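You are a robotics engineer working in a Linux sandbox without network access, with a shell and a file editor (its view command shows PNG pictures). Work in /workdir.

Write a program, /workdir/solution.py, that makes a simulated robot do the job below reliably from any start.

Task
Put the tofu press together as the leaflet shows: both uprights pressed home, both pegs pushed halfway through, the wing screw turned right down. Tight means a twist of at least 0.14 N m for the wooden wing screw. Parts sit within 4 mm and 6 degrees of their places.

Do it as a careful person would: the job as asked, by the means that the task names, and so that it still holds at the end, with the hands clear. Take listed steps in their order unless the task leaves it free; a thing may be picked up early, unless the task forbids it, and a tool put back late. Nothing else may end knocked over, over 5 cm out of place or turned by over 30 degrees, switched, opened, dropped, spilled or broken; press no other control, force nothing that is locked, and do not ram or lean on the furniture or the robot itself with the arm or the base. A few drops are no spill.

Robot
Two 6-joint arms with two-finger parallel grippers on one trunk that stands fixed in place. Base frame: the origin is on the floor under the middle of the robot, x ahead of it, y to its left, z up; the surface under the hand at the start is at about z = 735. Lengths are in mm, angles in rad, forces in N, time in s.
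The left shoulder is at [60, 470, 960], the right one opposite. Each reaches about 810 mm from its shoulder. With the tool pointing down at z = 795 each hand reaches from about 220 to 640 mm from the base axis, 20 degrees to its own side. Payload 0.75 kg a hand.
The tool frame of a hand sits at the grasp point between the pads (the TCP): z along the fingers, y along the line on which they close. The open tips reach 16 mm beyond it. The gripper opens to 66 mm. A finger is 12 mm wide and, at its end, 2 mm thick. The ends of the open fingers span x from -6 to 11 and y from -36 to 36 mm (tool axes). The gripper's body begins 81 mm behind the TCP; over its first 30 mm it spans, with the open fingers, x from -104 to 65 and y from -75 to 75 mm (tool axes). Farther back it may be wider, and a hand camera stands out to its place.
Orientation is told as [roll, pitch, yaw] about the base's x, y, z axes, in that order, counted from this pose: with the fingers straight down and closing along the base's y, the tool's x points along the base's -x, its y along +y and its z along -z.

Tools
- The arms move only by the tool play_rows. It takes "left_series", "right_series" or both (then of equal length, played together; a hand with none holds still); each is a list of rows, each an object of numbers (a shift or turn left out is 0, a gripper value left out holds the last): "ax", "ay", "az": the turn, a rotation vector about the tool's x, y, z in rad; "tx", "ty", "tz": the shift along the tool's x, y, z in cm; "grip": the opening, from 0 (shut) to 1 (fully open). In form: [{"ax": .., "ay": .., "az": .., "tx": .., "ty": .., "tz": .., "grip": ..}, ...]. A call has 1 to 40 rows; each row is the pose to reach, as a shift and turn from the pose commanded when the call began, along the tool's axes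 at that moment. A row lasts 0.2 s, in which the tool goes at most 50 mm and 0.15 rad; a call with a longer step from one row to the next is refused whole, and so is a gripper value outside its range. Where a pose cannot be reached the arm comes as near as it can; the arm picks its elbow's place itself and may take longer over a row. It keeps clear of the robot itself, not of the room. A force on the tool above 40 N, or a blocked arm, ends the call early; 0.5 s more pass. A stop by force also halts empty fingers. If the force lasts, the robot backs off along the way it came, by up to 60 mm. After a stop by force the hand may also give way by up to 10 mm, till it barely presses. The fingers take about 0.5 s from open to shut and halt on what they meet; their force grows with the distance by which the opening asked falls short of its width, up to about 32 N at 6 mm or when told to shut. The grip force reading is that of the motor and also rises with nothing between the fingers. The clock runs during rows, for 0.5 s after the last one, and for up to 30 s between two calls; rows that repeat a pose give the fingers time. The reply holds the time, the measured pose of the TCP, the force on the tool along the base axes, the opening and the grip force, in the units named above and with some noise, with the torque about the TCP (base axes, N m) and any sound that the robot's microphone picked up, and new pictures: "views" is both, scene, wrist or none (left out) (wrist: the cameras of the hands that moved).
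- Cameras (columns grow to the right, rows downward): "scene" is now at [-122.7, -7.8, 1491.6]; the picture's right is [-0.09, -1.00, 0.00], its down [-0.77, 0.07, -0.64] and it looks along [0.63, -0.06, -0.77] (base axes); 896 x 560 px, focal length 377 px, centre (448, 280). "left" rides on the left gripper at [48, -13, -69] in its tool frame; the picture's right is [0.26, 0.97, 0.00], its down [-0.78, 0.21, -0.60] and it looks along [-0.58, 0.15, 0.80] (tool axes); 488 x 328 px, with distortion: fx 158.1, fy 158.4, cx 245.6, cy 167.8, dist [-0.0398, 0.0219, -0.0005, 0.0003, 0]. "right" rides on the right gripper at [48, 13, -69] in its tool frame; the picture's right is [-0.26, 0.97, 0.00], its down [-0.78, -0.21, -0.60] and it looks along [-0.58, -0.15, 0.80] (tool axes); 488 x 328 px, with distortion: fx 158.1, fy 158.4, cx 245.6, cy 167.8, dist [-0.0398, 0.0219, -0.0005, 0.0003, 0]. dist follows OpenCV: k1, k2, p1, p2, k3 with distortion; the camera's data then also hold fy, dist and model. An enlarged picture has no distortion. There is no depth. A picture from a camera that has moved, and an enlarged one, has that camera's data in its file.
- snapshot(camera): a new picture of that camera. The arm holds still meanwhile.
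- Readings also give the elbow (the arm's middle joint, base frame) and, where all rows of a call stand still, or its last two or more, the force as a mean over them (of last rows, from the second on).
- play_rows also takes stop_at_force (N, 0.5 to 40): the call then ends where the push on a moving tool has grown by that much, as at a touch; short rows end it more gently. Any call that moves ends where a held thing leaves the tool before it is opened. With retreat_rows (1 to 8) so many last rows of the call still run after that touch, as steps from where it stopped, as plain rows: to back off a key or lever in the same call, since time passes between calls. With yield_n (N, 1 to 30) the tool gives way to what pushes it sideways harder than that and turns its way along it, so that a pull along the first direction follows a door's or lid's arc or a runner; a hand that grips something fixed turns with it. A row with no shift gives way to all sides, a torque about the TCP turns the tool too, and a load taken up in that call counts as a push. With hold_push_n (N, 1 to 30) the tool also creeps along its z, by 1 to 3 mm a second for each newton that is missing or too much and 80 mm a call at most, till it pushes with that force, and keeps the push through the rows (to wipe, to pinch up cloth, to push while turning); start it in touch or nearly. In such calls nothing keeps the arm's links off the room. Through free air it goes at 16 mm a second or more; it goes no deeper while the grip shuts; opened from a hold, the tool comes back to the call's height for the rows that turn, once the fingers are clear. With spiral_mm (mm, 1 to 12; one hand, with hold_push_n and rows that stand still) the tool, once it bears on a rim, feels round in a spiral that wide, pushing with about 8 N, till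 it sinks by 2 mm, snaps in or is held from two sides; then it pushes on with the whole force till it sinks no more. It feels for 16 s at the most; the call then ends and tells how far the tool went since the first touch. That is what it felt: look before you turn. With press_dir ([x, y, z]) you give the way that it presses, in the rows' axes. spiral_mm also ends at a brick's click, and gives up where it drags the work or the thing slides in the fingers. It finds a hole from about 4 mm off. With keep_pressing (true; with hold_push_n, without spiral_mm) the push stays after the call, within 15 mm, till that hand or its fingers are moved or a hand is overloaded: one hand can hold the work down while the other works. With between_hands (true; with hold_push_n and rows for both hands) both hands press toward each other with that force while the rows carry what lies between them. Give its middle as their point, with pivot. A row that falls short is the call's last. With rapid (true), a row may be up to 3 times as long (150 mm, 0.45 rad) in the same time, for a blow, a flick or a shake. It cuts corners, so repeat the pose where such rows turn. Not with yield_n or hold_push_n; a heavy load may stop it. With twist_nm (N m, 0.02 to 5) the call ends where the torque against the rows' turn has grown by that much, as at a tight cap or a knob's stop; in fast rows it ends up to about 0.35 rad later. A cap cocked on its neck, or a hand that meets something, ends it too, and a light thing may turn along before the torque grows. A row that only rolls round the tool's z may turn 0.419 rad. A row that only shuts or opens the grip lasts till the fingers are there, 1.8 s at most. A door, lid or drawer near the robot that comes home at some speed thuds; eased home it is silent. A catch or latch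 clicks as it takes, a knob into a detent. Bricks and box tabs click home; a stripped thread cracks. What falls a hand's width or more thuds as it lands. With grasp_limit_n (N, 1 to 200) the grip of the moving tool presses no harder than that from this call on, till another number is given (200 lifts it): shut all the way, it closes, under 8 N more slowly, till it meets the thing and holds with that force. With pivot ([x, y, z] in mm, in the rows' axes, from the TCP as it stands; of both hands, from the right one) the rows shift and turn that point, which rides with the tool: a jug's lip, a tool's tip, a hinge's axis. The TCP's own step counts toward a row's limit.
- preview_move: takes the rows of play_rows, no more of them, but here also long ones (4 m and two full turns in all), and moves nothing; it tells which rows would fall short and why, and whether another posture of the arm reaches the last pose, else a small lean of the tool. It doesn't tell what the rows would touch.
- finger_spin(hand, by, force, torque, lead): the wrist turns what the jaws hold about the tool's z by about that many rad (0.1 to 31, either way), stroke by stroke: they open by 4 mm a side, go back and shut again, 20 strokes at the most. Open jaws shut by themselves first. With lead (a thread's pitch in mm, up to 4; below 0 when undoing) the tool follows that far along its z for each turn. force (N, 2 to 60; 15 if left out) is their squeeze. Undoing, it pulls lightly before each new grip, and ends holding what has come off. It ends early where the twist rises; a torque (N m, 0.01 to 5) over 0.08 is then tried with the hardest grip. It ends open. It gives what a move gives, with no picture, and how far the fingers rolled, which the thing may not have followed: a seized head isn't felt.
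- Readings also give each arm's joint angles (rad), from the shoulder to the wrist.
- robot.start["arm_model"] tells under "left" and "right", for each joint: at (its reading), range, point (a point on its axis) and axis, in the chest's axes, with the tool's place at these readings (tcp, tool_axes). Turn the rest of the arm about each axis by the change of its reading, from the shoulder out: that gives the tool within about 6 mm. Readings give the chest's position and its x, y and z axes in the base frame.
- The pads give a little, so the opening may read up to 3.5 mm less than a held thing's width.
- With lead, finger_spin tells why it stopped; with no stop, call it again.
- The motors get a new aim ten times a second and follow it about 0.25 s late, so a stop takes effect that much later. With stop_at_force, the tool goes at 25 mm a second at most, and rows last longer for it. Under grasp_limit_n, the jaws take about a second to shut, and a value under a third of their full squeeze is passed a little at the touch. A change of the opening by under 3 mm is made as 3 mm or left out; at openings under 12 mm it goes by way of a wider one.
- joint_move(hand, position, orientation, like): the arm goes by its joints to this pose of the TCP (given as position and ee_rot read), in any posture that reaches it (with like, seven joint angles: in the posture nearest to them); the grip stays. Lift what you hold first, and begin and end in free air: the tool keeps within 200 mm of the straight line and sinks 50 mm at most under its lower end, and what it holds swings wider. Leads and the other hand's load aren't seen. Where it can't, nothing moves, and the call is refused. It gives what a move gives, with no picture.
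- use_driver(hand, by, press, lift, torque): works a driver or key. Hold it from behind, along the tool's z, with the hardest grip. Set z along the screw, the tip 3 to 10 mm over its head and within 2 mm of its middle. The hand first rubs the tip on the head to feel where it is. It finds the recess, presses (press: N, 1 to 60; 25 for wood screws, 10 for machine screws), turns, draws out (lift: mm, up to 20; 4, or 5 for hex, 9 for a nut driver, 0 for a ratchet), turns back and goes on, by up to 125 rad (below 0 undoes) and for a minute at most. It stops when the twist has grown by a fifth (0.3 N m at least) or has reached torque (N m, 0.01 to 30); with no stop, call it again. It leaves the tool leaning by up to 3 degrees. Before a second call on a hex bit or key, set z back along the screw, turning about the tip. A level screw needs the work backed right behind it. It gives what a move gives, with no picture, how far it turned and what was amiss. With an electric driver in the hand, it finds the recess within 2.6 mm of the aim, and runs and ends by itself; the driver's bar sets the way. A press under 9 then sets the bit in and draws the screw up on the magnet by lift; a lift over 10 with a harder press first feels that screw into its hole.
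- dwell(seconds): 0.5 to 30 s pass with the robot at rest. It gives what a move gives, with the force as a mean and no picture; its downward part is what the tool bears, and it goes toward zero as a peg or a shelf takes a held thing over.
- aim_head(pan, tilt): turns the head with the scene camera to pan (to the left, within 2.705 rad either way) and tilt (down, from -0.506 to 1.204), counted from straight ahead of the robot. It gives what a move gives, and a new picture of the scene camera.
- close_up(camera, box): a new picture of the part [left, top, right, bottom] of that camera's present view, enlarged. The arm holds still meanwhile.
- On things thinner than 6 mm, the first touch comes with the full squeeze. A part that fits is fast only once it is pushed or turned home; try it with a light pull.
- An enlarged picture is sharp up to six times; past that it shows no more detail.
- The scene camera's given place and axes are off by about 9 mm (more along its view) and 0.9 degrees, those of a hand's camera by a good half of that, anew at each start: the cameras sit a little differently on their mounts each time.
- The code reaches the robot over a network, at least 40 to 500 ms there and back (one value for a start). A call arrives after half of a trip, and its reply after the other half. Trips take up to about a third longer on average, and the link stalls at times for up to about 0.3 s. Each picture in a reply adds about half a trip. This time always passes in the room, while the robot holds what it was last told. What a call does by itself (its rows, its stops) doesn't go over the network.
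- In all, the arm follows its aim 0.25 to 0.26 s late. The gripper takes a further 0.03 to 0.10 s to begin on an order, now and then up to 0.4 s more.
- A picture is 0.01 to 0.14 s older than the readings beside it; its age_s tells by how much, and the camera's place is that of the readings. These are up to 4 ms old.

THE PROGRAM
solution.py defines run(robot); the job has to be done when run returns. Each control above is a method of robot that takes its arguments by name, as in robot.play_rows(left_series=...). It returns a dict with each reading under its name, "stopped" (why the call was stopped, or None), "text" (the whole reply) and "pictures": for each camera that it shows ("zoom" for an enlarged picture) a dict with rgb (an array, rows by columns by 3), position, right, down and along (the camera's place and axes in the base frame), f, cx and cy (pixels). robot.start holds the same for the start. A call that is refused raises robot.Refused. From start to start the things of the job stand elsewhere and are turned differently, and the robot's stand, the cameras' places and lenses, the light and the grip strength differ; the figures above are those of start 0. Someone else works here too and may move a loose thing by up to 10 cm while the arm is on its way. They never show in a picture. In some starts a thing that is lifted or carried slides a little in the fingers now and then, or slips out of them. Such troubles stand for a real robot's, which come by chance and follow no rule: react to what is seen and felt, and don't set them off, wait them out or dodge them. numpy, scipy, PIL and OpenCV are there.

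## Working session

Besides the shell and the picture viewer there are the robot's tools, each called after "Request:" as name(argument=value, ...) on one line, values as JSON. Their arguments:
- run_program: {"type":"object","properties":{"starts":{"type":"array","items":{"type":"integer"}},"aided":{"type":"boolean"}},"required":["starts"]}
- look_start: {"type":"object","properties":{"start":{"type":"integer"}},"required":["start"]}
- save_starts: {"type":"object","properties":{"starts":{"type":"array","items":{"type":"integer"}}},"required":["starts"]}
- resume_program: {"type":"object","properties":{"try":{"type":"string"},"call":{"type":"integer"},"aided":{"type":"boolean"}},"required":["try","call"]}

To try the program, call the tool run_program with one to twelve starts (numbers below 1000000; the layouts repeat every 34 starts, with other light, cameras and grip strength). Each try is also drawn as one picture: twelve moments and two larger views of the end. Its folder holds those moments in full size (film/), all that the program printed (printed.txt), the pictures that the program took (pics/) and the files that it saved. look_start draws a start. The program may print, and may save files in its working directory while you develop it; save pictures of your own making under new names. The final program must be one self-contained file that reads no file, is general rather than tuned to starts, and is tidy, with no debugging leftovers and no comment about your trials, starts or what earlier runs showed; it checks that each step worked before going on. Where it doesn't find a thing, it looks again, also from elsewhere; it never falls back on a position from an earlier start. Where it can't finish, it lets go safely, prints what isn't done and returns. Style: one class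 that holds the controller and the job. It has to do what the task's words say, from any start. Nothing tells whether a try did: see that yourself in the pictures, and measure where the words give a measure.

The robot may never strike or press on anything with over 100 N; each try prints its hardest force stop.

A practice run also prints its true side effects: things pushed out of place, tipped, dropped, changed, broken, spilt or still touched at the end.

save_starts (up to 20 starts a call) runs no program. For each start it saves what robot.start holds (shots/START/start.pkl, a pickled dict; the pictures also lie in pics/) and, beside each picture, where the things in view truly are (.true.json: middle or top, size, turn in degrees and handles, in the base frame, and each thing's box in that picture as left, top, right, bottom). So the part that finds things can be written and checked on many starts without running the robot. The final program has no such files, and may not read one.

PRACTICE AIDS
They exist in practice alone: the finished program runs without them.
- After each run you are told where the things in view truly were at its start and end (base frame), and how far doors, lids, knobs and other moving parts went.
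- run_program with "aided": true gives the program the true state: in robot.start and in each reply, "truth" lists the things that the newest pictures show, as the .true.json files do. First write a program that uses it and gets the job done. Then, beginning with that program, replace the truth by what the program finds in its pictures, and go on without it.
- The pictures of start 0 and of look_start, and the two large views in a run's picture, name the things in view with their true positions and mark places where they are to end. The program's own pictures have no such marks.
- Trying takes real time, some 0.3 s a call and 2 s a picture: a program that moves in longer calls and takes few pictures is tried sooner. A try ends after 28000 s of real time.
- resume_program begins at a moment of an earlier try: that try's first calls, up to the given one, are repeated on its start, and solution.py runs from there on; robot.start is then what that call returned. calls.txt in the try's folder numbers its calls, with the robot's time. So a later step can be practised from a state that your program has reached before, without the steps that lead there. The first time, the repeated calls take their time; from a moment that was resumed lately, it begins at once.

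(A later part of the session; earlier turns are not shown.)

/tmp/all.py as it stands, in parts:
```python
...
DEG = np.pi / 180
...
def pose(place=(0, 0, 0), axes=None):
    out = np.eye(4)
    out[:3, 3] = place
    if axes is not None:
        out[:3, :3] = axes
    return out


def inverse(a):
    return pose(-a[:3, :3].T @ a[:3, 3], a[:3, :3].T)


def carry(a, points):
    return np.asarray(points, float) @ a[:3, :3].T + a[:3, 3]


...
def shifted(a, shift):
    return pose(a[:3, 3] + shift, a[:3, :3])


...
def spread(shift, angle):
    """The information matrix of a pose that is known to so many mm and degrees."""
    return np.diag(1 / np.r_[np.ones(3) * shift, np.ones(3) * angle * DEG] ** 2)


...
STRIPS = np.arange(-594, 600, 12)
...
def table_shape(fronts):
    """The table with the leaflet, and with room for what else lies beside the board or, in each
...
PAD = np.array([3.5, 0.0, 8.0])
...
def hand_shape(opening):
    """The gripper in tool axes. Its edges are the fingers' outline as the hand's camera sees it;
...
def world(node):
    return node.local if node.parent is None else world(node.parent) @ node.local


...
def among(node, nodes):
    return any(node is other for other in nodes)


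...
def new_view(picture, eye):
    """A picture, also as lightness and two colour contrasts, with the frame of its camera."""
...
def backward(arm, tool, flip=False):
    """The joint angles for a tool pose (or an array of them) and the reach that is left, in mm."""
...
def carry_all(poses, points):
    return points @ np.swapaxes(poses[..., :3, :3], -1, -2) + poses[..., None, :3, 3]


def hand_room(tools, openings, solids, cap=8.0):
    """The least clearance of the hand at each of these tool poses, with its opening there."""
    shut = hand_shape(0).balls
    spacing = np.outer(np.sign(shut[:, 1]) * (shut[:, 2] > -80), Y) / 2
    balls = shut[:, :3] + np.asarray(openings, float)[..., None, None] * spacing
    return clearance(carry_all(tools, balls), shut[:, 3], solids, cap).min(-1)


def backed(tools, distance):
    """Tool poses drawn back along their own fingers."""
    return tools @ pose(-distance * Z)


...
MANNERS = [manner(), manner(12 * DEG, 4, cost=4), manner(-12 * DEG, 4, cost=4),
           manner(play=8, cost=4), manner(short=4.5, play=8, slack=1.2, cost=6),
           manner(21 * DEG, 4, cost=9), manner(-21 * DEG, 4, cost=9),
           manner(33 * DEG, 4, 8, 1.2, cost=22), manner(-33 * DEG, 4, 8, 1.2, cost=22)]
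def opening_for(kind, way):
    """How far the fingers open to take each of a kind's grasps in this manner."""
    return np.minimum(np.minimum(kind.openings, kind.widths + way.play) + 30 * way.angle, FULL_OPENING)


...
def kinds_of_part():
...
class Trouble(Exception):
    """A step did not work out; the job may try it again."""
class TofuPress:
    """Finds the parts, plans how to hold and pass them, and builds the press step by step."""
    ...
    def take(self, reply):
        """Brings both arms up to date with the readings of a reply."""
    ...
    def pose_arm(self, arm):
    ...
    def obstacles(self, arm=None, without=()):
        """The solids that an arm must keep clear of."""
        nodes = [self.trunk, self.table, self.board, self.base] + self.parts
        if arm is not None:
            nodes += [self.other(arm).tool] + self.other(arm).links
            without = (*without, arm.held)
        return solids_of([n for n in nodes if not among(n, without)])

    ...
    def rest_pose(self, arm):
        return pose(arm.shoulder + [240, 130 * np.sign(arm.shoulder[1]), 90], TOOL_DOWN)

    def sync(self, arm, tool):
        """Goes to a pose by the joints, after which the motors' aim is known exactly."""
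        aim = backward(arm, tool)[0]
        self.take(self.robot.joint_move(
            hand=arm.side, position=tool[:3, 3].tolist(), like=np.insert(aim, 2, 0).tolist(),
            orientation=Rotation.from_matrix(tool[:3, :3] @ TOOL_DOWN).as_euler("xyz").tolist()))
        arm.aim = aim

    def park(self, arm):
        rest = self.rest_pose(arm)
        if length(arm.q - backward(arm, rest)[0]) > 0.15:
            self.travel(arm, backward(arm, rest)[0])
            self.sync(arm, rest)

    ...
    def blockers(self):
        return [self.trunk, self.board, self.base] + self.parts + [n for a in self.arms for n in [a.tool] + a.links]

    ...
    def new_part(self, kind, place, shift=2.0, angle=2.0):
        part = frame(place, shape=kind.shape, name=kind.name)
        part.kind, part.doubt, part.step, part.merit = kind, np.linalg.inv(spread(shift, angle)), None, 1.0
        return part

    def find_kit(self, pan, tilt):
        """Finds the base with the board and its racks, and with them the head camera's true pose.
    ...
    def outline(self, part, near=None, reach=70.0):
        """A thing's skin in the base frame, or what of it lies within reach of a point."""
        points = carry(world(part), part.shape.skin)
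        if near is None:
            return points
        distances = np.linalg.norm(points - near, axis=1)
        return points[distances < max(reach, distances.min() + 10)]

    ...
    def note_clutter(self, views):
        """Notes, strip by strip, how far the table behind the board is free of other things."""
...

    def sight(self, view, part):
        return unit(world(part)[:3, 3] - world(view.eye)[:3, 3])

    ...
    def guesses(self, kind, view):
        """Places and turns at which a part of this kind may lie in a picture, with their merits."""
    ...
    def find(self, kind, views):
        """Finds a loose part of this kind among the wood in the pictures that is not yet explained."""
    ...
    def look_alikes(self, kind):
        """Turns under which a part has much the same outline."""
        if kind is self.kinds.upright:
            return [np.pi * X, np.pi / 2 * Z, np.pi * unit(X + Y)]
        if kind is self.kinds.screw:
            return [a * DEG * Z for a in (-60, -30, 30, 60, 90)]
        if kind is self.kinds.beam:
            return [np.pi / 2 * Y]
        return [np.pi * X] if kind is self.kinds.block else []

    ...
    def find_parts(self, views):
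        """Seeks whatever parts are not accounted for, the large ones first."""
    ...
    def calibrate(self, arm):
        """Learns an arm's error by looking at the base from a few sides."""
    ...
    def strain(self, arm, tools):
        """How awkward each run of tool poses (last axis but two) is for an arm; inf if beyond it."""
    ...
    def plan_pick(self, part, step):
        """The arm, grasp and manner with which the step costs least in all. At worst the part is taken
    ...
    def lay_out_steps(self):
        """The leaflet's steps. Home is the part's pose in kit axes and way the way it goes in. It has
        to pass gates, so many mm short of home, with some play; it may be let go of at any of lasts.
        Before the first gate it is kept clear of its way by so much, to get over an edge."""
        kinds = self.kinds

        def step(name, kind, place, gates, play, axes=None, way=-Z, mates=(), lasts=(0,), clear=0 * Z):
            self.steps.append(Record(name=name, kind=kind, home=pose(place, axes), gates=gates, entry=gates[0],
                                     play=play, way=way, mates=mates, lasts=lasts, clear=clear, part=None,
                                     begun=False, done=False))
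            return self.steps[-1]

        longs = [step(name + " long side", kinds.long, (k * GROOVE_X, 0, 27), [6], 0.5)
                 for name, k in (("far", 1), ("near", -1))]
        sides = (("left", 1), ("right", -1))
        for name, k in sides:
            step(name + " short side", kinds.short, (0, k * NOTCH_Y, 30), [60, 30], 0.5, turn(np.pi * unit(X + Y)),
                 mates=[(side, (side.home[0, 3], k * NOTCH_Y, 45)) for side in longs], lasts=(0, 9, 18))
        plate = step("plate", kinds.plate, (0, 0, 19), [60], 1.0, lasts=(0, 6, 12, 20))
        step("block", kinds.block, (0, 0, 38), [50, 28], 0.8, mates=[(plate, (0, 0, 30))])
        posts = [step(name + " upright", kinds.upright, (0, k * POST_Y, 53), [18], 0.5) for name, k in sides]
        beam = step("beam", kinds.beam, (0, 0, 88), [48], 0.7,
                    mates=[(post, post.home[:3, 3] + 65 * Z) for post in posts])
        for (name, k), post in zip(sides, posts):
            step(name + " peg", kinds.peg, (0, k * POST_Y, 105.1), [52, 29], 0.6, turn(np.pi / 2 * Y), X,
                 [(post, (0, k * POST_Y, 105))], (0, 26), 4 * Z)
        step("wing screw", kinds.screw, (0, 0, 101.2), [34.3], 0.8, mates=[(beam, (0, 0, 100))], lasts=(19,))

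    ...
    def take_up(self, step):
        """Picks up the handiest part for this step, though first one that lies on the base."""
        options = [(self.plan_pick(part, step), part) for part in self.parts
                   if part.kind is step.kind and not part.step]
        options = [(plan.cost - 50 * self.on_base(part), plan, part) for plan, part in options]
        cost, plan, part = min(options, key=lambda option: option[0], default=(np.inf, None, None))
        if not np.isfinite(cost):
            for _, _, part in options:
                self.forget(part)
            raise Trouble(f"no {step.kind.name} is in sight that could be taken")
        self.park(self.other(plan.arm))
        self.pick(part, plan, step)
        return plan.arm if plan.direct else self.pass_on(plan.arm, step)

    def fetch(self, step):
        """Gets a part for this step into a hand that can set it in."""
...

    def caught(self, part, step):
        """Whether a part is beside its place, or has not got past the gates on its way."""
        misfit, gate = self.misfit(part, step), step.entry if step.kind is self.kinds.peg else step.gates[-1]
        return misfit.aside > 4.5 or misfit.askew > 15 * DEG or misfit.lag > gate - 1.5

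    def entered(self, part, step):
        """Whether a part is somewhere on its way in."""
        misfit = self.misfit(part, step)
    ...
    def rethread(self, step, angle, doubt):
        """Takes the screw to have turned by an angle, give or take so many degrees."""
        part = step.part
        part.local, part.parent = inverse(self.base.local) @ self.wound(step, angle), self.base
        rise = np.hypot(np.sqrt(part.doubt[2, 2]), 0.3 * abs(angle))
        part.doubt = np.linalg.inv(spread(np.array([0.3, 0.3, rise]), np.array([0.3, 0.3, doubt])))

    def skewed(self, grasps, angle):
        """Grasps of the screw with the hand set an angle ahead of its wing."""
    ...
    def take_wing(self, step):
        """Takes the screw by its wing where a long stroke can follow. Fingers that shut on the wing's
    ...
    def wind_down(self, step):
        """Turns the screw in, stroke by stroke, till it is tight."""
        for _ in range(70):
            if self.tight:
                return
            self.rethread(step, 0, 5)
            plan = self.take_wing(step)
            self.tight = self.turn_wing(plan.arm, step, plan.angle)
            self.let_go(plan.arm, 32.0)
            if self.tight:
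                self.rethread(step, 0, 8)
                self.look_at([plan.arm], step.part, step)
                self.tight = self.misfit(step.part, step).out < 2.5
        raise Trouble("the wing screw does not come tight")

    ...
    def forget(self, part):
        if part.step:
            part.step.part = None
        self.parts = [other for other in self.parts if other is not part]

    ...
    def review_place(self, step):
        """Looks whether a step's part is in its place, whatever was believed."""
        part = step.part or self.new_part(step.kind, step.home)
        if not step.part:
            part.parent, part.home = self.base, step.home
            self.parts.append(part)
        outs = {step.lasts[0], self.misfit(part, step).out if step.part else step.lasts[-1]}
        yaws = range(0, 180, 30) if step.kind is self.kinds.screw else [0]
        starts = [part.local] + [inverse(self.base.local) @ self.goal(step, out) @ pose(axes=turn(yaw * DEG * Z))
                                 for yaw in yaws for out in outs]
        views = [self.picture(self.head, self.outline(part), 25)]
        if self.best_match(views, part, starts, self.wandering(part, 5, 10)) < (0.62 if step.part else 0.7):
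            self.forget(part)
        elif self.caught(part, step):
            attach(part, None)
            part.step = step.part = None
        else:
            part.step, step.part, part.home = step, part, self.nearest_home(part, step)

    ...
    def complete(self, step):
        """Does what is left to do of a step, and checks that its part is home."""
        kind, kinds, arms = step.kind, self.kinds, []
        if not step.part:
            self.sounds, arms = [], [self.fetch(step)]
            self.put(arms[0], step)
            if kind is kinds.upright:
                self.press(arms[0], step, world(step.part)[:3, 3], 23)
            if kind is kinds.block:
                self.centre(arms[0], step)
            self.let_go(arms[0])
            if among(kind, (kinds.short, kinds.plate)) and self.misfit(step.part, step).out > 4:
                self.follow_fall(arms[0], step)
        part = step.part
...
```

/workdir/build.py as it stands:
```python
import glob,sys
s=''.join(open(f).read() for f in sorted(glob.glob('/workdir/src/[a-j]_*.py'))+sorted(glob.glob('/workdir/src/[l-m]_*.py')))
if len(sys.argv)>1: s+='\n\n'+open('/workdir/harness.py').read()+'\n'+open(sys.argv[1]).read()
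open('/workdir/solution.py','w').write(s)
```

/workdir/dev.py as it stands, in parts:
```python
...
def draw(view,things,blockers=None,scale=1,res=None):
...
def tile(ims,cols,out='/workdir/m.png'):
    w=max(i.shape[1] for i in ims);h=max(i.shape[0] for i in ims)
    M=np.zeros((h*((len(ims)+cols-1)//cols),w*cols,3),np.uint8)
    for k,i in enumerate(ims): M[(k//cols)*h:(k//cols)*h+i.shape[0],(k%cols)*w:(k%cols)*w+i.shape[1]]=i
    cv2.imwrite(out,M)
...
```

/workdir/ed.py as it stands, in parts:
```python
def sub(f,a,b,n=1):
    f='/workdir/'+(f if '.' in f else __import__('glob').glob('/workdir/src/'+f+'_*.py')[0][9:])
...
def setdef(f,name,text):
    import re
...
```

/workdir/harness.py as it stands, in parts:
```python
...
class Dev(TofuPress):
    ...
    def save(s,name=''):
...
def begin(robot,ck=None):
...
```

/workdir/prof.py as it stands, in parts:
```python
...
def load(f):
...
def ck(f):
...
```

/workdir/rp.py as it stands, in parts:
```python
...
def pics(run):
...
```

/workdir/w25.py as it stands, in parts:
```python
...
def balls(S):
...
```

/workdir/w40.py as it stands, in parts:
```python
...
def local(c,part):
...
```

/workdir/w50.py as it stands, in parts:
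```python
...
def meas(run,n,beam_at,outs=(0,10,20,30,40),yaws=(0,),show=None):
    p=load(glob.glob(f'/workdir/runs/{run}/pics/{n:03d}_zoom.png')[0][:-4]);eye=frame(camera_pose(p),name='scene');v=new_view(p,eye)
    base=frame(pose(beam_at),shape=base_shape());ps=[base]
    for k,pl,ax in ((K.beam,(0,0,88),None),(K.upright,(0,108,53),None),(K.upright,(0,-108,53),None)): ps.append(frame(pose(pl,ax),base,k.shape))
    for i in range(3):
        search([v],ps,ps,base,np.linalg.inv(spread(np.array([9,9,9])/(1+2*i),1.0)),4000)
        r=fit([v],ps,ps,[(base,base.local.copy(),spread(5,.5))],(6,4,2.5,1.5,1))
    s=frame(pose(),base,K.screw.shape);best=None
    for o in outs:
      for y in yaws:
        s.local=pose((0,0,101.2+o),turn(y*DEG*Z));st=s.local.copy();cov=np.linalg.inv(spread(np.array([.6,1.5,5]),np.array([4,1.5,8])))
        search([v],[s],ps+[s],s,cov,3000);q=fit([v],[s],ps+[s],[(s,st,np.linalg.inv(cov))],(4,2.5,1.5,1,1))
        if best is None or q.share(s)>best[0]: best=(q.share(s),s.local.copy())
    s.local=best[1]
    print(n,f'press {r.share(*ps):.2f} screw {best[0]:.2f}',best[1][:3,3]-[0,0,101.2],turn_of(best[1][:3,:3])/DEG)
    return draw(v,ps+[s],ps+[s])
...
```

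```bash
cd /workdir; cp -r src /tmp/src_053; cat prof.py | head -30; cat > w51.py <<'E'
exec(open('/workdir/rp.py').read())
RUN='053_start297'
class Seq:
    def __init__(s):
        s.start=pickle.load(open(f'/workdir/shots/{297%34}/start.pkl','rb'));s.d=f'/workdir/runs/{RUN}/pics/'
        s.start['pictures']['scene']=load(s.d+'000_scene');s.q=iter(sorted(glob.glob(s.d+'*zoom.png')))
    def aim_head(s,**k): return {'pictures':{'scene':load(s.d+'004_scene')}}
    def close_up(s,camera,box): return {'pictures':{'zoom':load(next(s.q)[:-4])}}
c=TofuPress(Seq());c.take=lambda r:r
for a in c.arms: a.q=backward(a,c.rest_pose(a))[0];c.pose_arm(a)
c.lay_out_steps();views=c.find_kit(0,.85);c.find_parts(views);c.note_clutter(views)
print(c.base.local[:3,3],[(p.name,p.local[:3,3].round(),round(p.merit,2)) for p in c.parts]);print(c.table.fronts[50:])
c.robot=None;del c.take
pickle.dump(vars(c),open('/tmp/c297.pkl','wb'))
E
time OMP_NUM_THREADS=1 python3 w51.py
```

```text
exec(open('/workdir/dev.py').read())
from PIL import Image
def load(f):
    d={k:np.array(v) if isinstance(v,list) else v for k,v in json.load(open(f+'.json')).items()};d['rgb']=np.array(Image.open(f+'.png'));return d
def ck(f):
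    n,d=pickle.load(open('/workdir/runs/'+f,'rb'));c=TofuPress.__new__(TofuPress);vars(c).update(d);c.trunk.shape=trunk_shape([a.shoulder for a in c.arms]);c.trunk.local=pose(np.mean([a.error[6:9] for a in c.arms],0));return c
if __name__=='__main__':
    c=ck('024_start18/ck_906.pkl');fs=sorted(glob.glob('runs/024_start18/pics/*zoom.png'));print([f[-12:-9] for f in fs])
    import cProfile,pstats
    q=[load(f[:-4]) for f in fs[8:10]];arm=c.arms[1];st=c.steps[11]
    arm.tool.local=camera_pose(q[0])@inverse(arm.eye.local);arm.q=backward(arm,arm.tool.local)[0];c.pose_arm(arm);arm.held=None
    c.picture=lambda eye,*a,**k:new_view(q[eye is c.head],eye)
    p=cProfile.Profile();p.enable();r=c.look([arm],[st.part],None);p.disable();print(r.share(c.base),r.share(st.part),sum(len(g.pixels) for g in r.groups),len(r.groups))
    pstats.Stats(p).sort_stats('cumtime').print_stats(22)
[491.19  71.94 771.  ] [('long side', array([519., 372., 780.]), 1.0), ('long side', array([574., 373., 780.]), 1.0), ('short side', array([459., 372., 777.]), 1.0), ('short side', array([404., 371., 777.]), 1.0), ('peg', array([ 338., -129.,  761.]), 1.0), ('peg', array([ 338., -184.,  761.]), 1.0), ('beam', array([ 572., -233.,  759.]), np.float64(0.88)), ('plate', array([ 458., -173.,  766.]), np.float64(0.88)), ('upright', array([305., 534., 758.]), np.float64(0.9)), ('upright', array([241., 338., 751.]), np.float64(0.92)), ('block', array([ 375., -236.,  774.]), np.float64(0.86)), ('wing screw', array([ 505., -285.,  762.]), np.float64(0.8))]
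[157 157 157 157 157 157 157 157 157 157 157 157 157 157 157 157 157 157 157 157 157 200 200 200 200 200 200 200 200 200 200 179 170 170 170 158 158 158 155 152 152 152
 152 152 152 158 176 194 200 200]
real	0m31.696s
user	0m31.242s
sys	0m0.404s
```

```bash
cd /workdir; cat > w52.py <<'E'
exec(open('/workdir/rp.py').read())
RUN='053_start297';D=f'/workdir/runs/{RUN}/pics/'
def state():
    c=TofuPress.__new__(TofuPress);vars(c).update(pickle.load(open('/tmp/c297.pkl','rb')))
    fresh=kinds_of_part()
    for k,v in vars(c.kinds).items(): vars(v).update(vars(getattr(fresh,k)))
    st=c.steps[0];p=c.parts[0];p.parent=c.base;p.local=st.home.copy();p.home=st.home;p.step=st;st.part=p;del c.parts[1];return c
if __name__=='__main__':
  T=[]
  for a,b,z in ((113,114,115),(137,138,139),(144,145,146),(163,164,165)):
    c=state();V=[new_view(load(D+f'{n:03d}_zoom'),c.head) for n in (a,b)];zoom=new_view(load(D+f'{z:03d}_zoom'),c.head);c.picture=lambda *a,**k:zoom
    G=sorted((part for view in V for part in c.guesses(c.kinds.long,view)), key=lambda part:-part.merit)
    for g in G[:6]: print('  g',g.local[:3,3].round(),g.local[:3,2].round(2),round(g.merit,2))
    p=c.find(c.kinds.long,V)
    if p:
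        c.parts.append(p);o=c.plan_pick(p,c.steps[1]);print(p.local[:3,3],p.local[:3,2],p.merit,'plan',o.cost,o.arm.side,o.way.cost,carry(p.kind.grasps[o.index],PAD));T.append(draw(zoom,[p],c.blockers(),.7))
    else: print('NONE')
  tile(T,2,'m.png')
E
time OMP_NUM_THREADS=1 python3 w52.py
```

```text
  g [632. 354. 749.] [-0.93  0.35  0.13] 0.46
  g [634. 351. 752.] [ 0.96 -0.27 -0.02] 0.42
  g [628. 355. 750.] [-0.93  0.29  0.25] 0.39
  g [630. 352. 752.] [ 0.9  -0.37 -0.25] 0.34
  g [635. 385. 751.] [-0.9   0.3   0.31] 0.31
  g [600. 340. 780.] [-0. -0.  1.] 0.31
[633.62 353.8  748.  ] [-0.94  0.32  0.14] 0.5315185382438504 plan 7.228687299084359 left 0.0 [ -4.  -77.7  27. ]
  g [637. 353. 754.] [ 0.93 -0.35 -0.13] 0.57
  g [644. 367. 753.] [ 0.92 -0.36 -0.13] 0.46
  g [633. 356. 756.] [-0.92  0.33  0.22] 0.42
  g [639. 352. 749.] [-0.88  0.47  0.06] 0.4
  g [617. 356. 780.] [ 0.   -0.01  1.  ] 0.34
  g [628. 352. 755.] [ 0.88 -0.36 -0.32] 0.33
[642.81 352.25 746.97] [ 0.9  -0.42 -0.12] 0.7279822918961267 plan inf left 0.0 [  0. -48.  21.]
  g [642. 352. 748.] [ 0.9  -0.42 -0.12] 0.79
  g [639. 352. 750.] [ 0.9  -0.41 -0.17] 0.5
  g [643. 366. 753.] [ 0.93 -0.36 -0.13] 0.46
  g [633. 355. 756.] [-0.92  0.34  0.21] 0.44
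  g [640. 354. 750.] [-0.9   0.41  0.13] 0.37
  g [611. 344. 780.] [-0.02  0.   -1.  ] 0.32
[642.76 352.22 747.03] [ 0.9  -0.42 -0.12] 0.7455110487957247 plan inf left 0.0 [  0. -48.  21.]
  g [642. 352. 748.] [ 0.9  -0.42 -0.12] 0.79
  g [639. 352. 750.] [ 0.9  -0.41 -0.16] 0.52
  g [643. 366. 753.] [ 0.93 -0.36 -0.13] 0.45
  g [640. 354. 750.] [-0.91  0.39  0.13] 0.44
  g [633. 356. 756.] [-0.92  0.33  0.22] 0.42
  g [611. 343. 780.] [-0.01 -0.   -1.  ] 0.34
[642.83 352.25 746.96] [ 0.9  -0.42 -0.12] 0.7500664349844226 plan inf left 0.0 [  0. -48.  21.]
real	0m37.980s
user	0m37.433s
sys	0m0.496s
```

```bash
cd /workdir; cat > w53.py <<'E'
exec(open('/workdir/w52.py').read().split('if __name__')[0])
c=state();V=[new_view(load(D+f'{n:03d}_zoom'),c.head) for n in (144,145)];zoom=new_view(load(D+'146_zoom'),c.head);c.picture=lambda *a,**k:zoom
p=c.find(c.kinds.long,V);c.parts.append(p);pickle.dump(p.local,open('/tmp/p297.pkl','wb'))
k=p.kind;arm=c.arms[0];pads=carry_all(k.grasps,PAD[None])[:,0]
for way in MANNERS[:1]+MANNERS[3:5]:
  for i in np.nonzero(k.widths==14.6)[0]:
    at=world(p)@k.grasps[i]@way.lean;tools=np.stack([at,backed(at,18),backed(at,40),pose(30*Z)@at])[None]
    st=c.strain(arm,tools)[0]
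    if not np.isfinite(st): continue
    o=opening_for(k,way)[i];sol=c.obstacles(without=[p,c.trunk]);r=hand_room(tools,o,sol).min();r2=hand_room(tools,o,c.obstacles(without=[p,c.trunk,c.table])).min()
    z=carry(at,hand_shape(round(o)).balls[:,:3])[:,2]-hand_shape(round(o)).balls[:,3]
    if r2>-3 and z.min()>733: print(way.cost,pads[i].round(),carry(inverse(c.board.local),at[:3,3]).round(),'tilt',round(np.arccos(-at[2,2])/DEG),'strain',round(st,1),'room',round(r,1),'no table',round(r2,1),'low',round(z.min()-735,1))
E
time OMP_NUM_THREADS=1 python3 w53.py
```

```text
0.0 [ -4. -78.  27.] [146. 198. -10.] tilt 23 strain 1.4 room -57.0 no table 8.0 low 7.2
0.0 [ -4. -78.  27.] [147. 197. -11.] tilt 14 strain 2.0 room -81.1 no table 8.0 low 7.5
0.0 [-4. 78. 27.] [211. 338. -19.] tilt 23 strain 3.5 room -16.2 no table 8.0 low -0.9
4 [ -4. -78.  27.] [146. 198. -10.] tilt 23 strain 1.4 room -57.0 no table 8.0 low 7.2
4 [ -4. -78.  27.] [147. 197. -11.] tilt 14 strain 2.0 room -81.1 no table 8.0 low 7.5
4 [-4. 78. 27.] [211. 338. -19.] tilt 23 strain 3.5 room -16.2 no table 8.0 low -0.9
6 [ -4. -78.  27.] [145. 199.  -6.] tilt 23 strain 1.3 room -55.5 no table 8.0 low 11.3
6 [ -4. -78.  27.] [147. 198.  -6.] tilt 14 strain 1.9 room -80.2 no table 8.0 low 11.8
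6 [-4. 78. 27.] [210. 339. -14.] tilt 23 strain 2.9 room -16.4 no table 8.0 low 3.2
real	0m7.334s
user	0m6.960s
sys	0m0.364s
```

```bash
cd /workdir; python3 - <<'E'
import glob,re
for f in sorted(glob.glob('runs/*/printed.txt')):
    t=open(f).read()
    if 'stroke' not in t or '## wing screw' not in t: continue
    t=t[t.index('## wing screw'):]
    s=re.findall(r'stroke \d+ (\d+) halted (\w+) out (\S+)',t);a=sum(map(int,re.findall(r'ahead (\d+)',t)))
    if not s: continue
    tot=sum(int(x[0]) for x in s)+a;held=re.findall(r'held wing screw: out (\S+)',t)
    print(f[5:20],'held',held[:2],'turns',round(tot/360,2),'last out',s[-1][2],'DONE' in t)
E
sed -n 75,271p src/h_arm.py
```

```text
027_start18/pri held [] turns 0.25 last out 0.2 True
028_start105/pr held ['20.4'] turns 4.05 last out 0.8 True
028_start114/pr held ['21.5'] turns 3.31 last out 4.3 False
028_start117/pr held ['19.6'] turns 4.06 last out -0.7 True
029_start112/pr held ['20.7'] turns 4.0 last out 0.0 True
029_start114/pr held ['21.4'] turns 4.08 last out 0.7 True
030_start109/pr held ['20.1'] turns 4.01 last out -0.8 True
030_start132/pr held ['20.0'] turns 4.02 last out 0.3 True
030_start135/pr held ['19.9'] turns 4.01 last out 0.6 True
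032_start178/pr held ['20.2'] turns 4.03 last out 0.7 True
032_start182/pr held ['21.3'] turns 3.98 last out 0.2 True
032_start190/pr held ['19.5'] turns 4.02 last out 0.5 True
036_start184/pr held ['21.0'] turns 4.04 last out 1.0 True
036_start189/pr held ['22.0'] turns 4.08 last out -0.3 True
036_start209/pr held ['19.5'] turns 3.99 last out 0.5 True
039_start204/pr held ['17.3'] turns 4.02 last out 0.7 True
039_start207/pr held ['19.6'] turns 4.04 last out -1.6 True
039_start231/pr held ['20.4'] turns 4.0 last out 0.9 True
043_start247/pr held ['20.6'] turns 4.02 last out 0.8 True
043_start255/pr held ['20.1'] turns 4.02 last out 0.4 True
043_start259/pr held ['20.9'] turns 4.11 last out 1.0 True
    def posture(self, arm, tool, near=None):
        """The readings at which the tool truly has this pose."""
        q = backward(arm, shifted(nudge(tool, -arm.error[9:]), -arm.error[6:9]))[0] - arm.error[:6]
        return q if near is None else near + (q - near + np.pi) % (2 * np.pi) - np.pi

    def error_rows(self, arm):
        return np.c_[jacobian(arm, arm.q + arm.error[:6]), np.eye(6)[:, :3], np.eye(6)]

    def tool_doubt(self, arm):
        rows = self.error_rows(arm)
        return rows @ arm.doubt @ rows.T

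    def correct(self, arm, covariance):
        """Takes the tool's pose as a fit has left it into the arm's error."""
        seen, before = arm.tool.local, self.tool_doubt(arm)
        gain = arm.doubt @ self.error_rows(arm).T @ np.linalg.inv(before)
        for _ in range(3):
            arm.error = arm.error + gain @ gap(self.true_pose(arm, arm.q), seen)
        arm.doubt = arm.doubt - gain @ (before - covariance) @ gain.T
        arm.doubt = (arm.doubt + arm.doubt.T) / 2
        arm.doubt[9:, 9:] += 0.05 * self.LOCAL_DOUBT
        self.pose_arm(arm)

    # ------------------------------------------------------------ moving

    STIFFNESS = np.array([80, 280, 280, 57, 100, 16]) * 1000.0

    def lag(self, arm, q, sense):
        """How far the joints come to rest from their aim: they sag, and friction holds them back."""
        points = forward(arm, q)[2]
        far = length((points[3] - points[1])[:2]) / 550
        sag = np.array([0, 23 * far, 7, 0, 4, 0]) / 1000
        friction = np.array([1.2, 6 + 9 * far, 7, 3, 2, 3]) / 1000
        return sag - sense * friction + (arm.bias[0] * (1 - sense) + arm.bias[1] * (1 + sense)) / 2

    def play(self, arm, aims, paces, **options):
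        """Leads the motors through these aims, each at so many mm a row."""
        stations, here = [], arm.aim
        for aim, pace in zip(aims, np.broadcast_to(paces, len(aims))):
            aim = np.clip(aim, arm.limits[:, 0] + 0.02, arm.limits[:, 1] - 0.02)
            line = forward(arm, np.linspace(here, aim, 9))[0]
            steps = np.array([gap(a, b) for a, b in zip(line, line[1:])])
            longest = 8 * max(np.linalg.norm(steps[:, :3], axis=1).max(),
                              330 * np.linalg.norm(steps[:, 3:], axis=1).max())
            stations += list(np.linspace(here, aim, int(longest / pace) + 2)[1:])
            here = aim
        opening = options.pop("opening", None)
        for first in range(0, len(stations), 39):
            batch = stations[first:first + 39]
            changes = inverse(forward(arm, arm.aim)[0]) @ forward(arm, np.array(batch))[0]
            rows = [dict(zip(("tx", "ty", "tz", "ax", "ay", "az"),
                             np.r_[c[:3, 3] / 10, turn_of(c[:3, :3])].tolist())) for c in changes]
            if opening is not None:
                rows.append({**rows[-1], "grip": float(opening / FULL_OPENING)})
            reply = self.take(self.robot.play_rows(**{arm.side + "_series": rows}, **options))
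            cause = reply["stopped"] or next((reply[key] for key in reply if "out of reach" in key), None)
            arm.aim = self.idle_aim(arm) if cause else batch[-1]
            if cause:
                raise Trouble(f"the {arm.side} arm was stopped: {cause}")
            if arm.held and arm.opening < max(arm.held.width - 6, 2.5):
                raise Trouble(f"the {arm.held.name} has slipped")

    def idle_aim(self, arm):
        """The aim at which the arm stays where it is and presses on nothing."""
        return arm.q - self.lag(arm, arm.q, np.zeros(6))

    def follow(self, arm, postures, pace=25.0, free=True, **options):
        """Takes the joints through these postures, making up for sag and friction. In free air it
        learns from what is left over, and ends with the aims where the joints do not creep."""
        aims, paces, here, last = [], [], arm.q, None
        for q, speed in zip(postures, np.broadcast_to(pace, len(postures))):
            sense = np.clip((q - here) / 0.002, -1, 1)
            if last is None or np.abs(sense - last)[:3].max() > 0.9:
                aims.append(here - self.lag(arm, here, sense))
                paces.append(45)
            aims.append(q - self.lag(arm, q, sense))
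            paces.append(speed)
            here, last = q, sense
        ending = [aims[-1]] + [aims[-1], here - self.lag(arm, here, last * [1, 0.4, 0.4, 1, 1, 1])] * free
        self.play(arm, aims + ending, paces + [45] * len(ending), **options)
        if free:
            left = np.clip(arm.q - here, -0.012, 0.012) * [0.5, 0.7, 0.6, 0.3, 0.4, 0.3]
            arm.bias += left * np.clip(np.abs(last) * [0.7 - 0.3 * last, 0.7 + 0.3 * last], 0, 1)
            arm.bias = np.clip(arm.bias, -0.03, 0.03)

    def slide(self, arm, target, pace=8.0, free=True):
        """Moves the tool along a straight line to a pose."""
        step = gap(arm.tool.local, target)
        count = int(max(length(step[:3]) / 12, length(step[3:]) / 0.08)) + 1
        postures = [arm.q]
        for k in range(count):
            postures.append(self.posture(arm, nudge(arm.tool.local, step * (k + 1) / count), postures[-1]))
        self.follow(arm, postures[1:], pace, free)

    def misplaced(self, arm, target, points):
        """How far points that ride with the tool are from where the target pose has them."""
        return carry(target, points) - carry(arm.tool.local, points)

    def settle(self, arm, target, tolerance=1.0, points=(PAD,), loose=None, tries=6, pace=8.0):
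        """Moves to a pose and corrects till the points are there. It is less strict along loose, and
        with each further try."""
        for k in range(tries):
            self.slide(arm, target, pace)
            miss = self.misplaced(arm, target, points)
            if loose is not None:
                miss = miss - 0.85 * np.outer(miss @ loose, loose)
            if np.linalg.norm(miss, axis=1).max() < tolerance * (1 + 0.2 * k):
                return True
        return False

    def bear(self, arm, tool, point, force):
        """Aims the motors so that the tool, stopped at this pose, exerts a force at a point."""
        q = self.posture(arm, tool, arm.q)
        rows = jacobian(arm, q)
        yielding = rows.T @ np.r_[force, np.cross(point - tool[:3, 3], force)] / self.STIFFNESS
        sense = np.linalg.solve(rows, np.r_[force, 0, 0, 0])
        sense = np.clip(4 * sense / np.abs(sense).max(), -1, 1)
        self.play(arm, [q - self.lag(arm, q, sense) + yielding] * 4, 4.0)

    def grip(self, arm, opening):
        row = {"grip": float(np.clip(opening / FULL_OPENING, 0, 1))}
        self.take(self.robot.play_rows(**{arm.side + "_series": [row] * 2}))

    def obstacles(self, arm=None, without=()):
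        """The solids that an arm must keep clear of."""
        nodes = [self.trunk, self.table, self.board, self.base] + self.parts
        if arm is not None:
            nodes += [self.other(arm).tool] + self.other(arm).links
            without = (*without, arm.held)
        return solids_of([n for n in nodes if not among(n, without)])

    def room_along(self, arm, postures, solids):
        tools = forward(arm, postures + arm.error[:6])[0]
        tools[:, :3, 3] += arm.error[6:9]
        room = hand_room(tools, arm.opening, solids, 40.0)
        if arm.held:
            skin = carry(arm.held.local, arm.held.shape.skin)
            room = np.minimum(room, clearance(carry_all(tools, skin), 0, solids, 40.0).min(1))
        return room, tools[:, :3, 3]

    def best_way(self, arm, ending, margin):
        """The lowest way to these last postures that keeps hand and load a margin clear of everything."""
        solids, best = self.obstacles(arm), None
        lift = np.array([0, -1.0, 0, 0, 0, 0])
        ways = [(0, 0)] + [(a, b) for a in (0.06, 0.14, 0.24, 0.38, 0.55) for b in (0.06, 0.14, 0.24, 0.38, 0.55)]
        for up, down in sorted(ways, key=sum):
            corners = [arm.q] + [arm.q + up * lift, ending[0] + down * lift] * bool(up) + ending
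            line = np.vstack([np.linspace(a, b, int(length(b - a) / 0.03) + 2) for a, b in zip(corners, corners[1:])])
            room, places = self.room_along(arm, line, solids)
            gone = np.r_[0, np.cumsum(np.linalg.norm(np.diff(places, axis=0), axis=1))]
            wanted = np.minimum(room[0] + 0.12 * gone, room[-1] + 0.12 * (gone[-1] - gone)).clip(None, margin + 2) - 2
            lack = (wanted - room).max()
            if best is None or lack < best.lack - 1:
                best = Record(lack=lack, corners=corners[1:], room=(room - np.minimum(wanted, 2)).min())
            if lack <= 0:
                break
        return best

    def travel(self, arm, goal, margin=28.0):
        """Goes to a posture from above or, where that way is narrow, along the fingers."""
        way = self.best_way(arm, [goal], margin)
        before = backed(self.true_pose(arm, goal), 45)
        if way.lack > 5 and np.isfinite(self.strain(arm, [self.true_pose(arm, goal), before])):
            other = self.best_way(arm, [self.posture(arm, before, goal), goal], margin)
            way = other if other.lack < way.lack - 3 else way
        if way.room < -3:
            raise Trouble(f"the {arm.side} arm has no free way")
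        shares = [0.7, 1.0, 0.7, 0.7] if len(way.corners) > 2 else [0.9, 0.7]
        self.follow(arm, way.corners, np.array(shares[:len(way.corners)]) * (34 if arm.held else 44))

    def withdraw(self, arm):
        """Draws a hand out of whatever it is near, by the way with the most room."""
        solids = self.obstacles(arm)
        ways = [-arm.tool.local[:3, 2], Z, unit(Z - arm.tool.local[:3, 2]), -X]
        lines = [np.array([self.posture(arm, shifted(arm.tool.local, d * way), arm.q) for d in (0, 8, 16, 28, 45)])
                 for way in ways]
        rooms = [self.room_along(arm, line, solids)[0] for line in lines]
        if rooms[0][0] < 20:
            merits = [np.minimum(room, 3).sum() + 0.02 * room[-1] for room in rooms]
            self.follow(arm, lines[int(np.argmax(merits))][1:], 8.0)

    def rest_pose(self, arm):
        return pose(arm.shoulder + [240, 130 * np.sign(arm.shoulder[1]), 90], TOOL_DOWN)

    def sync(self, arm, tool):
        """Goes to a pose by the joints, after which the motors' aim is known exactly."""
        aim = backward(arm, tool)[0]
        self.take(self.robot.joint_move(
            hand=arm.side, position=tool[:3, 3].tolist(), like=np.insert(aim, 2, 0).tolist(),
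            orientation=Rotation.from_matrix(tool[:3, :3] @ TOOL_DOWN).as_euler("xyz").tolist()))
        arm.aim = aim

    def park(self, arm):
        rest = self.rest_pose(arm)
        if length(arm.q - backward(arm, rest)[0]) > 0.15:
            self.travel(arm, backward(arm, rest)[0])
            self.sync(arm, rest)
```

```bash
cd /workdir; cat > e1.py <<'E'
from ed import *
sub('j', '''                                     play=play, way=way, mates=mates, lasts=lasts, clear=clear, part=None,
                                     begun=False, done=False))''', '''                                     play=play, way=way, mates=mates, lasts=lasts, clear=clear, part=None,
                                     due=lasts[-1], begun=False, done=False))''')
sub('j', '''        Before the first gate it is kept clear of its way by so much, to get over an edge."""''',
 '''        Before the first gate it is kept clear of its way by so much, to get over an edge. Due is how far
        short of home it may be expected, which for the screw goes down with the count of its turns."""''')
setdef('l', 'caught', '''    def caught(self, part, step):
        """Whether a part is beside its place, or has not got past the gates on its way. So is the screw
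        if its height does not go with its turns: it has missed its thread."""
        misfit, gate = self.misfit(part, step), step.entry if step.kind is self.kinds.peg else step.gates[-1]
        unthreaded = step.kind is self.kinds.screw and abs(misfit.out - step.due) > 9
        return misfit.aside > 4.5 or misfit.askew > 15 * DEG or misfit.lag > gate - 1.5 or unthreaded
''')
sub('l', '''        part.doubt = np.linalg.inv(spread(np.array([0.3, 0.3, rise]), np.array([0.3, 0.3, doubt])))
''', '''        part.doubt = np.linalg.inv(spread(np.array([0.3, 0.3, rise]), np.array([0.3, 0.3, doubt])))
        step.due -= self.PITCH * angle / (2 * np.pi)
''')
sub('l', '''            self.rethread(step, 0, 5)
            plan = self.take_wing(step)''', '''            if self.caught(step.part, step):
                raise Trouble("the wing screw has missed its thread")
            self.rethread(step, 0, 5)
            plan = self.take_wing(step)''')
sub('l', '''            for _, _, part in options:
                self.forget(part)''', '''            for _, _, part in options:
                self.make_room(part)
                self.forget(part)''')
sub('m', '''        outs = {step.lasts[0], self.misfit(part, step).out if step.part else step.lasts[-1]}''',
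 '''        outs = {0, step.lasts[0], self.misfit(part, step).out if step.part else step.due}''')
sub('m', '''            self.sounds, arms = [], [self.fetch(step)]
''', '''            self.sounds, step.due = [], step.lasts[-1]
            arms = [self.fetch(step)]
''')
sub('i', '''    def sight(self, view, part):''', '''    def make_room(self, part):
        """Lets the fingers come close to the other things behind the board where a part lies among them."""
        x, y, _ = carry(inverse(self.board.local), self.outline(part)).T
        beside = (STRIPS > y.min() - 90) & (STRIPS < y.max() + 90)
        self.table.shape = table_shape(np.maximum(self.table.fronts, beside * (x.max() + 30)))

    def sight(self, view, part):''')
sub('i', '''        return [np.pi * X] if kind is self.kinds.block else []''', '''        return [np.pi * X] if among(kind, (self.kinds.block, self.kinds.long, self.kinds.short)) else []''')
E
python3 e1.py; grep -n "sounds" src/*.py; python3 build.py; sed -i "s/st=c.steps\[0\];p=c.parts\[0\]/c.steps=[];c.lay_out_steps();st=c.steps[0];p=c.parts[0]/; s/c.parts.append(p);o=c.plan_pick/c.parts.append(p);c.make_room(p);o=c.plan_pick/" w52.py; head -c 600 dev.py; time OMP_NUM_THREADS=1 python3 w52.py | grep -v '  g'
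```

```text
src/h_arm.py:19:        self.parts, self.steps, self.sounds, self.failures = [], [], [], []
src/h_arm.py:60:        self.sounds += [line for line in reply["text"].splitlines() if line.startswith("heard")]
src/l_job.py:299:        return any("snap" in line for line in self.sounds)
src/m_run.py:122:            self.sounds, step.due = [], step.lasts[-1]
import glob,pickle,json,sys,time
_src=''.join(open(f).read() for f in sorted(glob.glob('/workdir/src/[a-m]_*.py')));open('/tmp/all.py','w').write(_src)
exec(compile(_src,'/tmp/all.py','exec'))
np.set_printoptions(precision=2,suppress=True,linewidth=170)
def draw(view,things,blockers=None,scale=1,res=None):
    im=cv2.resize(view.rgb[...,::-1].copy(),None,fx=scale,fy=scale,interpolation=cv2.INTER_CUBIC)
    S=solids_of(blockers if blockers is not None else things)
    for t in things:
        if view.eye.name not in getattr(t,'seen_by',(view.eye.name,)): continue
        g=visible_edges(view,t,[633.87 353.97 747.8 ] [ 0.94 -0.32 -0.14] 0.7278978921948246 plan 17.91528768629887 left 6 [-4.  77.7 27. ]
[642.81 352.25 746.97] [ 0.9  -0.42 -0.12] 0.7279822918961267 plan 19.038581993959255 left 6 [-4.  77.7 27. ]
[642.76 352.22 747.03] [ 0.9  -0.42 -0.12] 0.7455110487957247 plan 19.025059323444992 left 6 [-4.  77.7 27. ]
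[642.83 352.25 746.96] [ 0.9  -0.42 -0.12] 0.7500664349844226 plan 19.04733172343503 left 6 [-4.  77.7 27. ]
real	0m39.027s
user	0m38.408s
sys	0m0.597s
```

Request:
save_starts(starts=[297,294])

```text
shots/297: start.pkl, pics/000_scene.true.json, pics/000_right.true.json, pics/000_left.true.json
shots/294: start.pkl, pics/000_scene.true.json, pics/000_right.true.json, pics/000_left.true.json
```

```bash
cd /workdir; cat xfull.py; cat build.py; sed -n 696,716p runs/053_start294/calls.txt; tail -5 runs/053_start294/calls.txt; ls runs/053_start294/pics | head -12
```

```text
def run(robot):
    begin(robot).run()
import glob,sys
s=''.join(open(f).read() for f in sorted(glob.glob('/workdir/src/[a-j]_*.py'))+sorted(glob.glob('/workdir/src/[l-m]_*.py')))
if len(sys.argv)>1: s+='\n\n'+open('/workdir/harness.py').read()+'\n'+open(sys.argv[1]).read()
open('/workdir/solution.py','w').write(s)
696 1258.3 s close_up
697 1260.5 s play_rows
698 1263.7 s play_rows
699 1263.9 s close_up
700 1264.3 s close_up
701 1267.8 s play_rows
702 1276.5 s play_rows
703 1278.3 s play_rows
704 1279.3 s joint_move
705 1279.7 s close_up
706 1280.1 s close_up
707 1281.3 s close_up
708 1284.7 s close_up
709 1286.8 s close_up
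710 1289.7 s play_rows
711 1294.8 s play_rows
712 1295.1 s close_up
713 1295.5 s close_up
714 1298.6 s play_rows
715 1300.4 s play_rows
716 1300.7 s close_up
1245 2099.9 s play_rows
1246 2100.2 s close_up
1247 2100.6 s close_up
1248 2106.9 s play_rows
1249 2107.9 s joint_move
000_left.json
000_left.png
000_right.json
000_right.png
000_scene.json
000_scene.png
004_scene.json
004_scene.png
005_zoom.json
005_zoom.png
006_zoom.json
006_zoom.png
```

```bash
cd /workdir; cat > w54.py <<'E'
exec(open('/workdir/rp.py').read())
n=int(sys.argv[1]);RUN=f'053_start{n}'
class Seq:
    def __init__(s):
        s.start=pickle.load(open(f'/workdir/shots/{n}/start.pkl','rb'));s.d=f'/workdir/runs/{RUN}/pics/';s.q=iter(sorted(glob.glob(s.d+'*zoom.png'),key=lambda f:int(f.split('/')[-1].split('_')[0])))
    def aim_head(s,**k): return {'pictures':{'scene':load(s.d+'004_scene')}}
    def close_up(s,camera,box): return {'pictures':{'zoom':load(next(s.q)[:-4])}}
c=TofuPress(Seq());c.take=lambda r:r
for a in c.arms: a.q=backward(a,c.rest_pose(a))[0];c.pose_arm(a)
c.lay_out_steps();views=c.find_kit(0,.85)
if n==297: c.find_parts(views)
c.note_clutter(views)
def home(st,p):
    p.parent=c.base;p.local=st.home.copy();p.home=st.home;p.step=st;st.part=p;st.done=True;st.begun=True;p.doubt=np.linalg.inv(spread(.7,.7))
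if n==297: home(c.steps[0],c.parts[0]);del c.parts[1]
else:
    c.parts=[]
    for st in c.steps: p=c.new_part(st.kind,pose());c.parts.append(p);home(st,p)
    st.done=False;p.local=shifted(p.local,19*Z)
del c.take,c.robot;c.log=[]
pickle.dump((int(sys.argv[2]),vars(c)),open(f'/workdir/runs/{RUN}/ck.pkl','wb'));print(c.base.local[:3,3])
E
export OMP_NUM_THREADS=1; python3 w54.py 297 111 & python3 w54.py 294 704; wait
cat > x11.py <<'E'
def run(robot):
    c=begin(robot,'053_start297/ck.pkl');c.until='near long side';c.ntr=4
    c.take(robot.start)
    for a in c.arms: a.aim=a.q;c.sync(a,c.rest_pose(a))
    c.calibrate(c.arms[0]);c.park(c.arms[0]);c.calibrate(c.arms[1]);c.park(c.arms[1]);c.save()
    c.troubled=True
    c.run()
E
python3 build.py x11.py
```

```text
[549.72 -71.99 771.  ]
[491.19  71.94 771.  ]
```

Request:
resume_program(try="053_start297", call=111)

```text
start 297: the program ran to its end; ended at 320 s after 58 calls; force stops 0; side effects: none; picture: runs/055_start297/film.png
truly, at the start (base frame, mm): long mould side middle [575.0, 370.0, 780.0], turned -90.0 degrees; short mould side middle [460.0, 370.0, 777.0], turned -90.0 degrees; locking peg middle [335.0, -130.0, 761.0], turned -90.0 degrees; long mould side middle [520.0, 370.0, 780.0], turned -90.0 degrees; short mould side middle [405.0, 370.0, 777.0], turned -90.0 degrees; locking peg middle [335.0, -185.0, 761.0], turned -90.0 degrees; pressing plate middle [455.0, -175.0, 766.0], turned -90.0 degrees; pressure block middle [371.0, -237.0, 775.0], turned 86.0 degrees; press beam middle [568.0, -235.0, 759.0], turned -90.0 degrees; press upright middle [307.0, 534.0, 757.0], turned 90.0 degrees; press upright middle [242.0, 337.0, 751.0], turned 179.0 degrees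; wooden wing screw middle [501.0, -287.0, 762.0], turned 61.0 degrees; tofu press board middle [440.0, 70.0, 753.0], turned -90.0 degrees; tofu press base middle [490.0, 70.0, 759.0], turned -90.0 degrees; tea cloth middle [713.0, 505.0, 754.0], its own corners [[748.0, 560.0, 736.0], [735.0, 441.0, 736.0], [699.0, 519.0, 776.0], [701.0, 617.0, 736.0]], 24% lying open; tofu press leaflet middle [734.0, 70.0, 868.0], turned -90.0 degrees
truly, at the end (base frame, mm): long mould side middle [643.0, 348.0, 748.0], turned -115.0 degrees; short mould side middle [460.0, 370.0, 777.0], turned -90.0 degrees; locking peg middle [335.0, -130.0, 761.0], turned -90.0 degrees; long mould side middle [540.0, 71.0, 798.0], turned -90.0 degrees; short mould side middle [405.0, 370.0, 777.0], turned -90.0 degrees; locking peg middle [335.0, -185.0, 761.0], turned -90.0 degrees; pressing plate middle [455.0, -175.0, 766.0], turned -90.0 degrees; pressure block middle [371.0, -237.0, 775.0], turned 86.0 degrees; press beam middle [568.0, -235.0, 759.0], turned -90.0 degrees; press upright middle [307.0, 534.0, 757.0], turned 90.0 degrees; press upright middle [242.0, 337.0, 751.0], turned 179.0 degrees; wooden wing screw middle [501.0, -287.0, 762.0], turned 62.0 degrees; five-dot tile middle [289.0, 760.0, 740.0], turned 0.0 degrees; one-bamboo tile middle [320.0, 760.0, 740.0], turned 0.0 degrees; six-dot tile middle [259.0, 760.0, 740.0], turned -1.0 degrees; four-dot tile middle [350.0, 760.0, 740.0], turned -1.0 degrees
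  look 118 all 0.82 base 0.86 0.1/0.1 | tool 10.5/4.8
  look 120 all 0.90 base 0.91 0.1/0.0 | tool 2.2/0.5
  look 122 all 0.36 base 0.30 0.2/0.0 | tool 2.0/0.3
  look 124 all 0.81 base 0.88 0.2/0.0 | tool 1.2/0.2
  look 131 all 0.81 base 0.85 0.0/0.0 | tool 5.5/5.1
  look 133 all 0.80 base 0.89 0.1/0.0 | tool 0.6/0.4
  look 135 all 0.80 base 0.91 0.0/0.0 | tool 0.9/0.1
== ck 137  t=252.6 real=76
## near long side
  best_match 139 base 0.84
  find 140 long side [642.9 352.3 747. ] [ 0.9 -0.4 -0.1] 0.76
  plan long side left cost inf way 0.0 direct True w10.0 pad [  0. -48.  21.] tilt 83 (0.2s)
  forget long side
near long side: no long side is in sight that could be taken
== ck 140 trouble t=252.6 real=94
  best_match 142 base 0.83
  find 143 long side [642.9 352.3 746.9] [ 0.9 -0.4 -0.1] 0.73
  plan long side left cost inf way 0.0 direct True w10.0 pad [  0. -48.  21.] tilt 83 (0.2s)
  forget long side
near long side: no long side is in sight that could be taken
== ck 143 trouble t=252.6 real=113
  best_match 145 base 0.84
  find 146 long side [642.9 352.3 746.9] [ 0.9 -0.4 -0.1] 0.75
  plan long side left cost inf way 0.0 direct True w10.0 pad [  0. -48.  21.] tilt 83 (0.2s)
  forget long side
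near long side: no long side is in sight that could be taken
== ck 146 trouble t=252.6 real=130
  best_match 148 base 0.83
  find 149 long side [642.5 352.1 747.3] [ 0.9 -0.4 -0.1] 0.73
  plan long side left cost inf way 0.0 direct True w10.0 pad [  0. -48.  21.] tilt 83 (0.2s)
  forget long side
near long side: no long side is in sight that could be taken
== ck 149 trouble t=252.6 real=147
  best_match 151 base 0.84
  find 152 long side [642.6 352.1 747.2] [ 0.9 -0.4 -0.1] 0.74
  look 155 all 0.52 base 0.59 0.5/0.0 | tool 0.8/0.3
  look 162 all 0.82 base 0.81 0.3/0.2 | tool 0.7/0.4
  plan long side left cost inf way 0.0 direct True w10.0 pad [  0. -48.  21.] tilt 83 (0.2s)
  forget long side
near long side: no long side is in sight that could be taken
== ck 166 trouble t=314.4 real=192
  best_match 168 base 0.84
  find 169 long side [642.9 352.3 746.9] [ 0.9 -0.4 -0.1] 0.72
  plan long side left cost inf way 0.0 direct True w10.0 pad [  0. -48.  21.] tilt 83 (0.3s)
  forget long side
near long side: no long side is in sight that could be taken
== ck 169 trouble t=314.4 real=205
CAP
 END far long side: out 0.0 lag 0.0 aside 0.0 askew 0.0
base [490.7  72.1 771. ] 0.6 t=314.4 calls 169 real=205
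```

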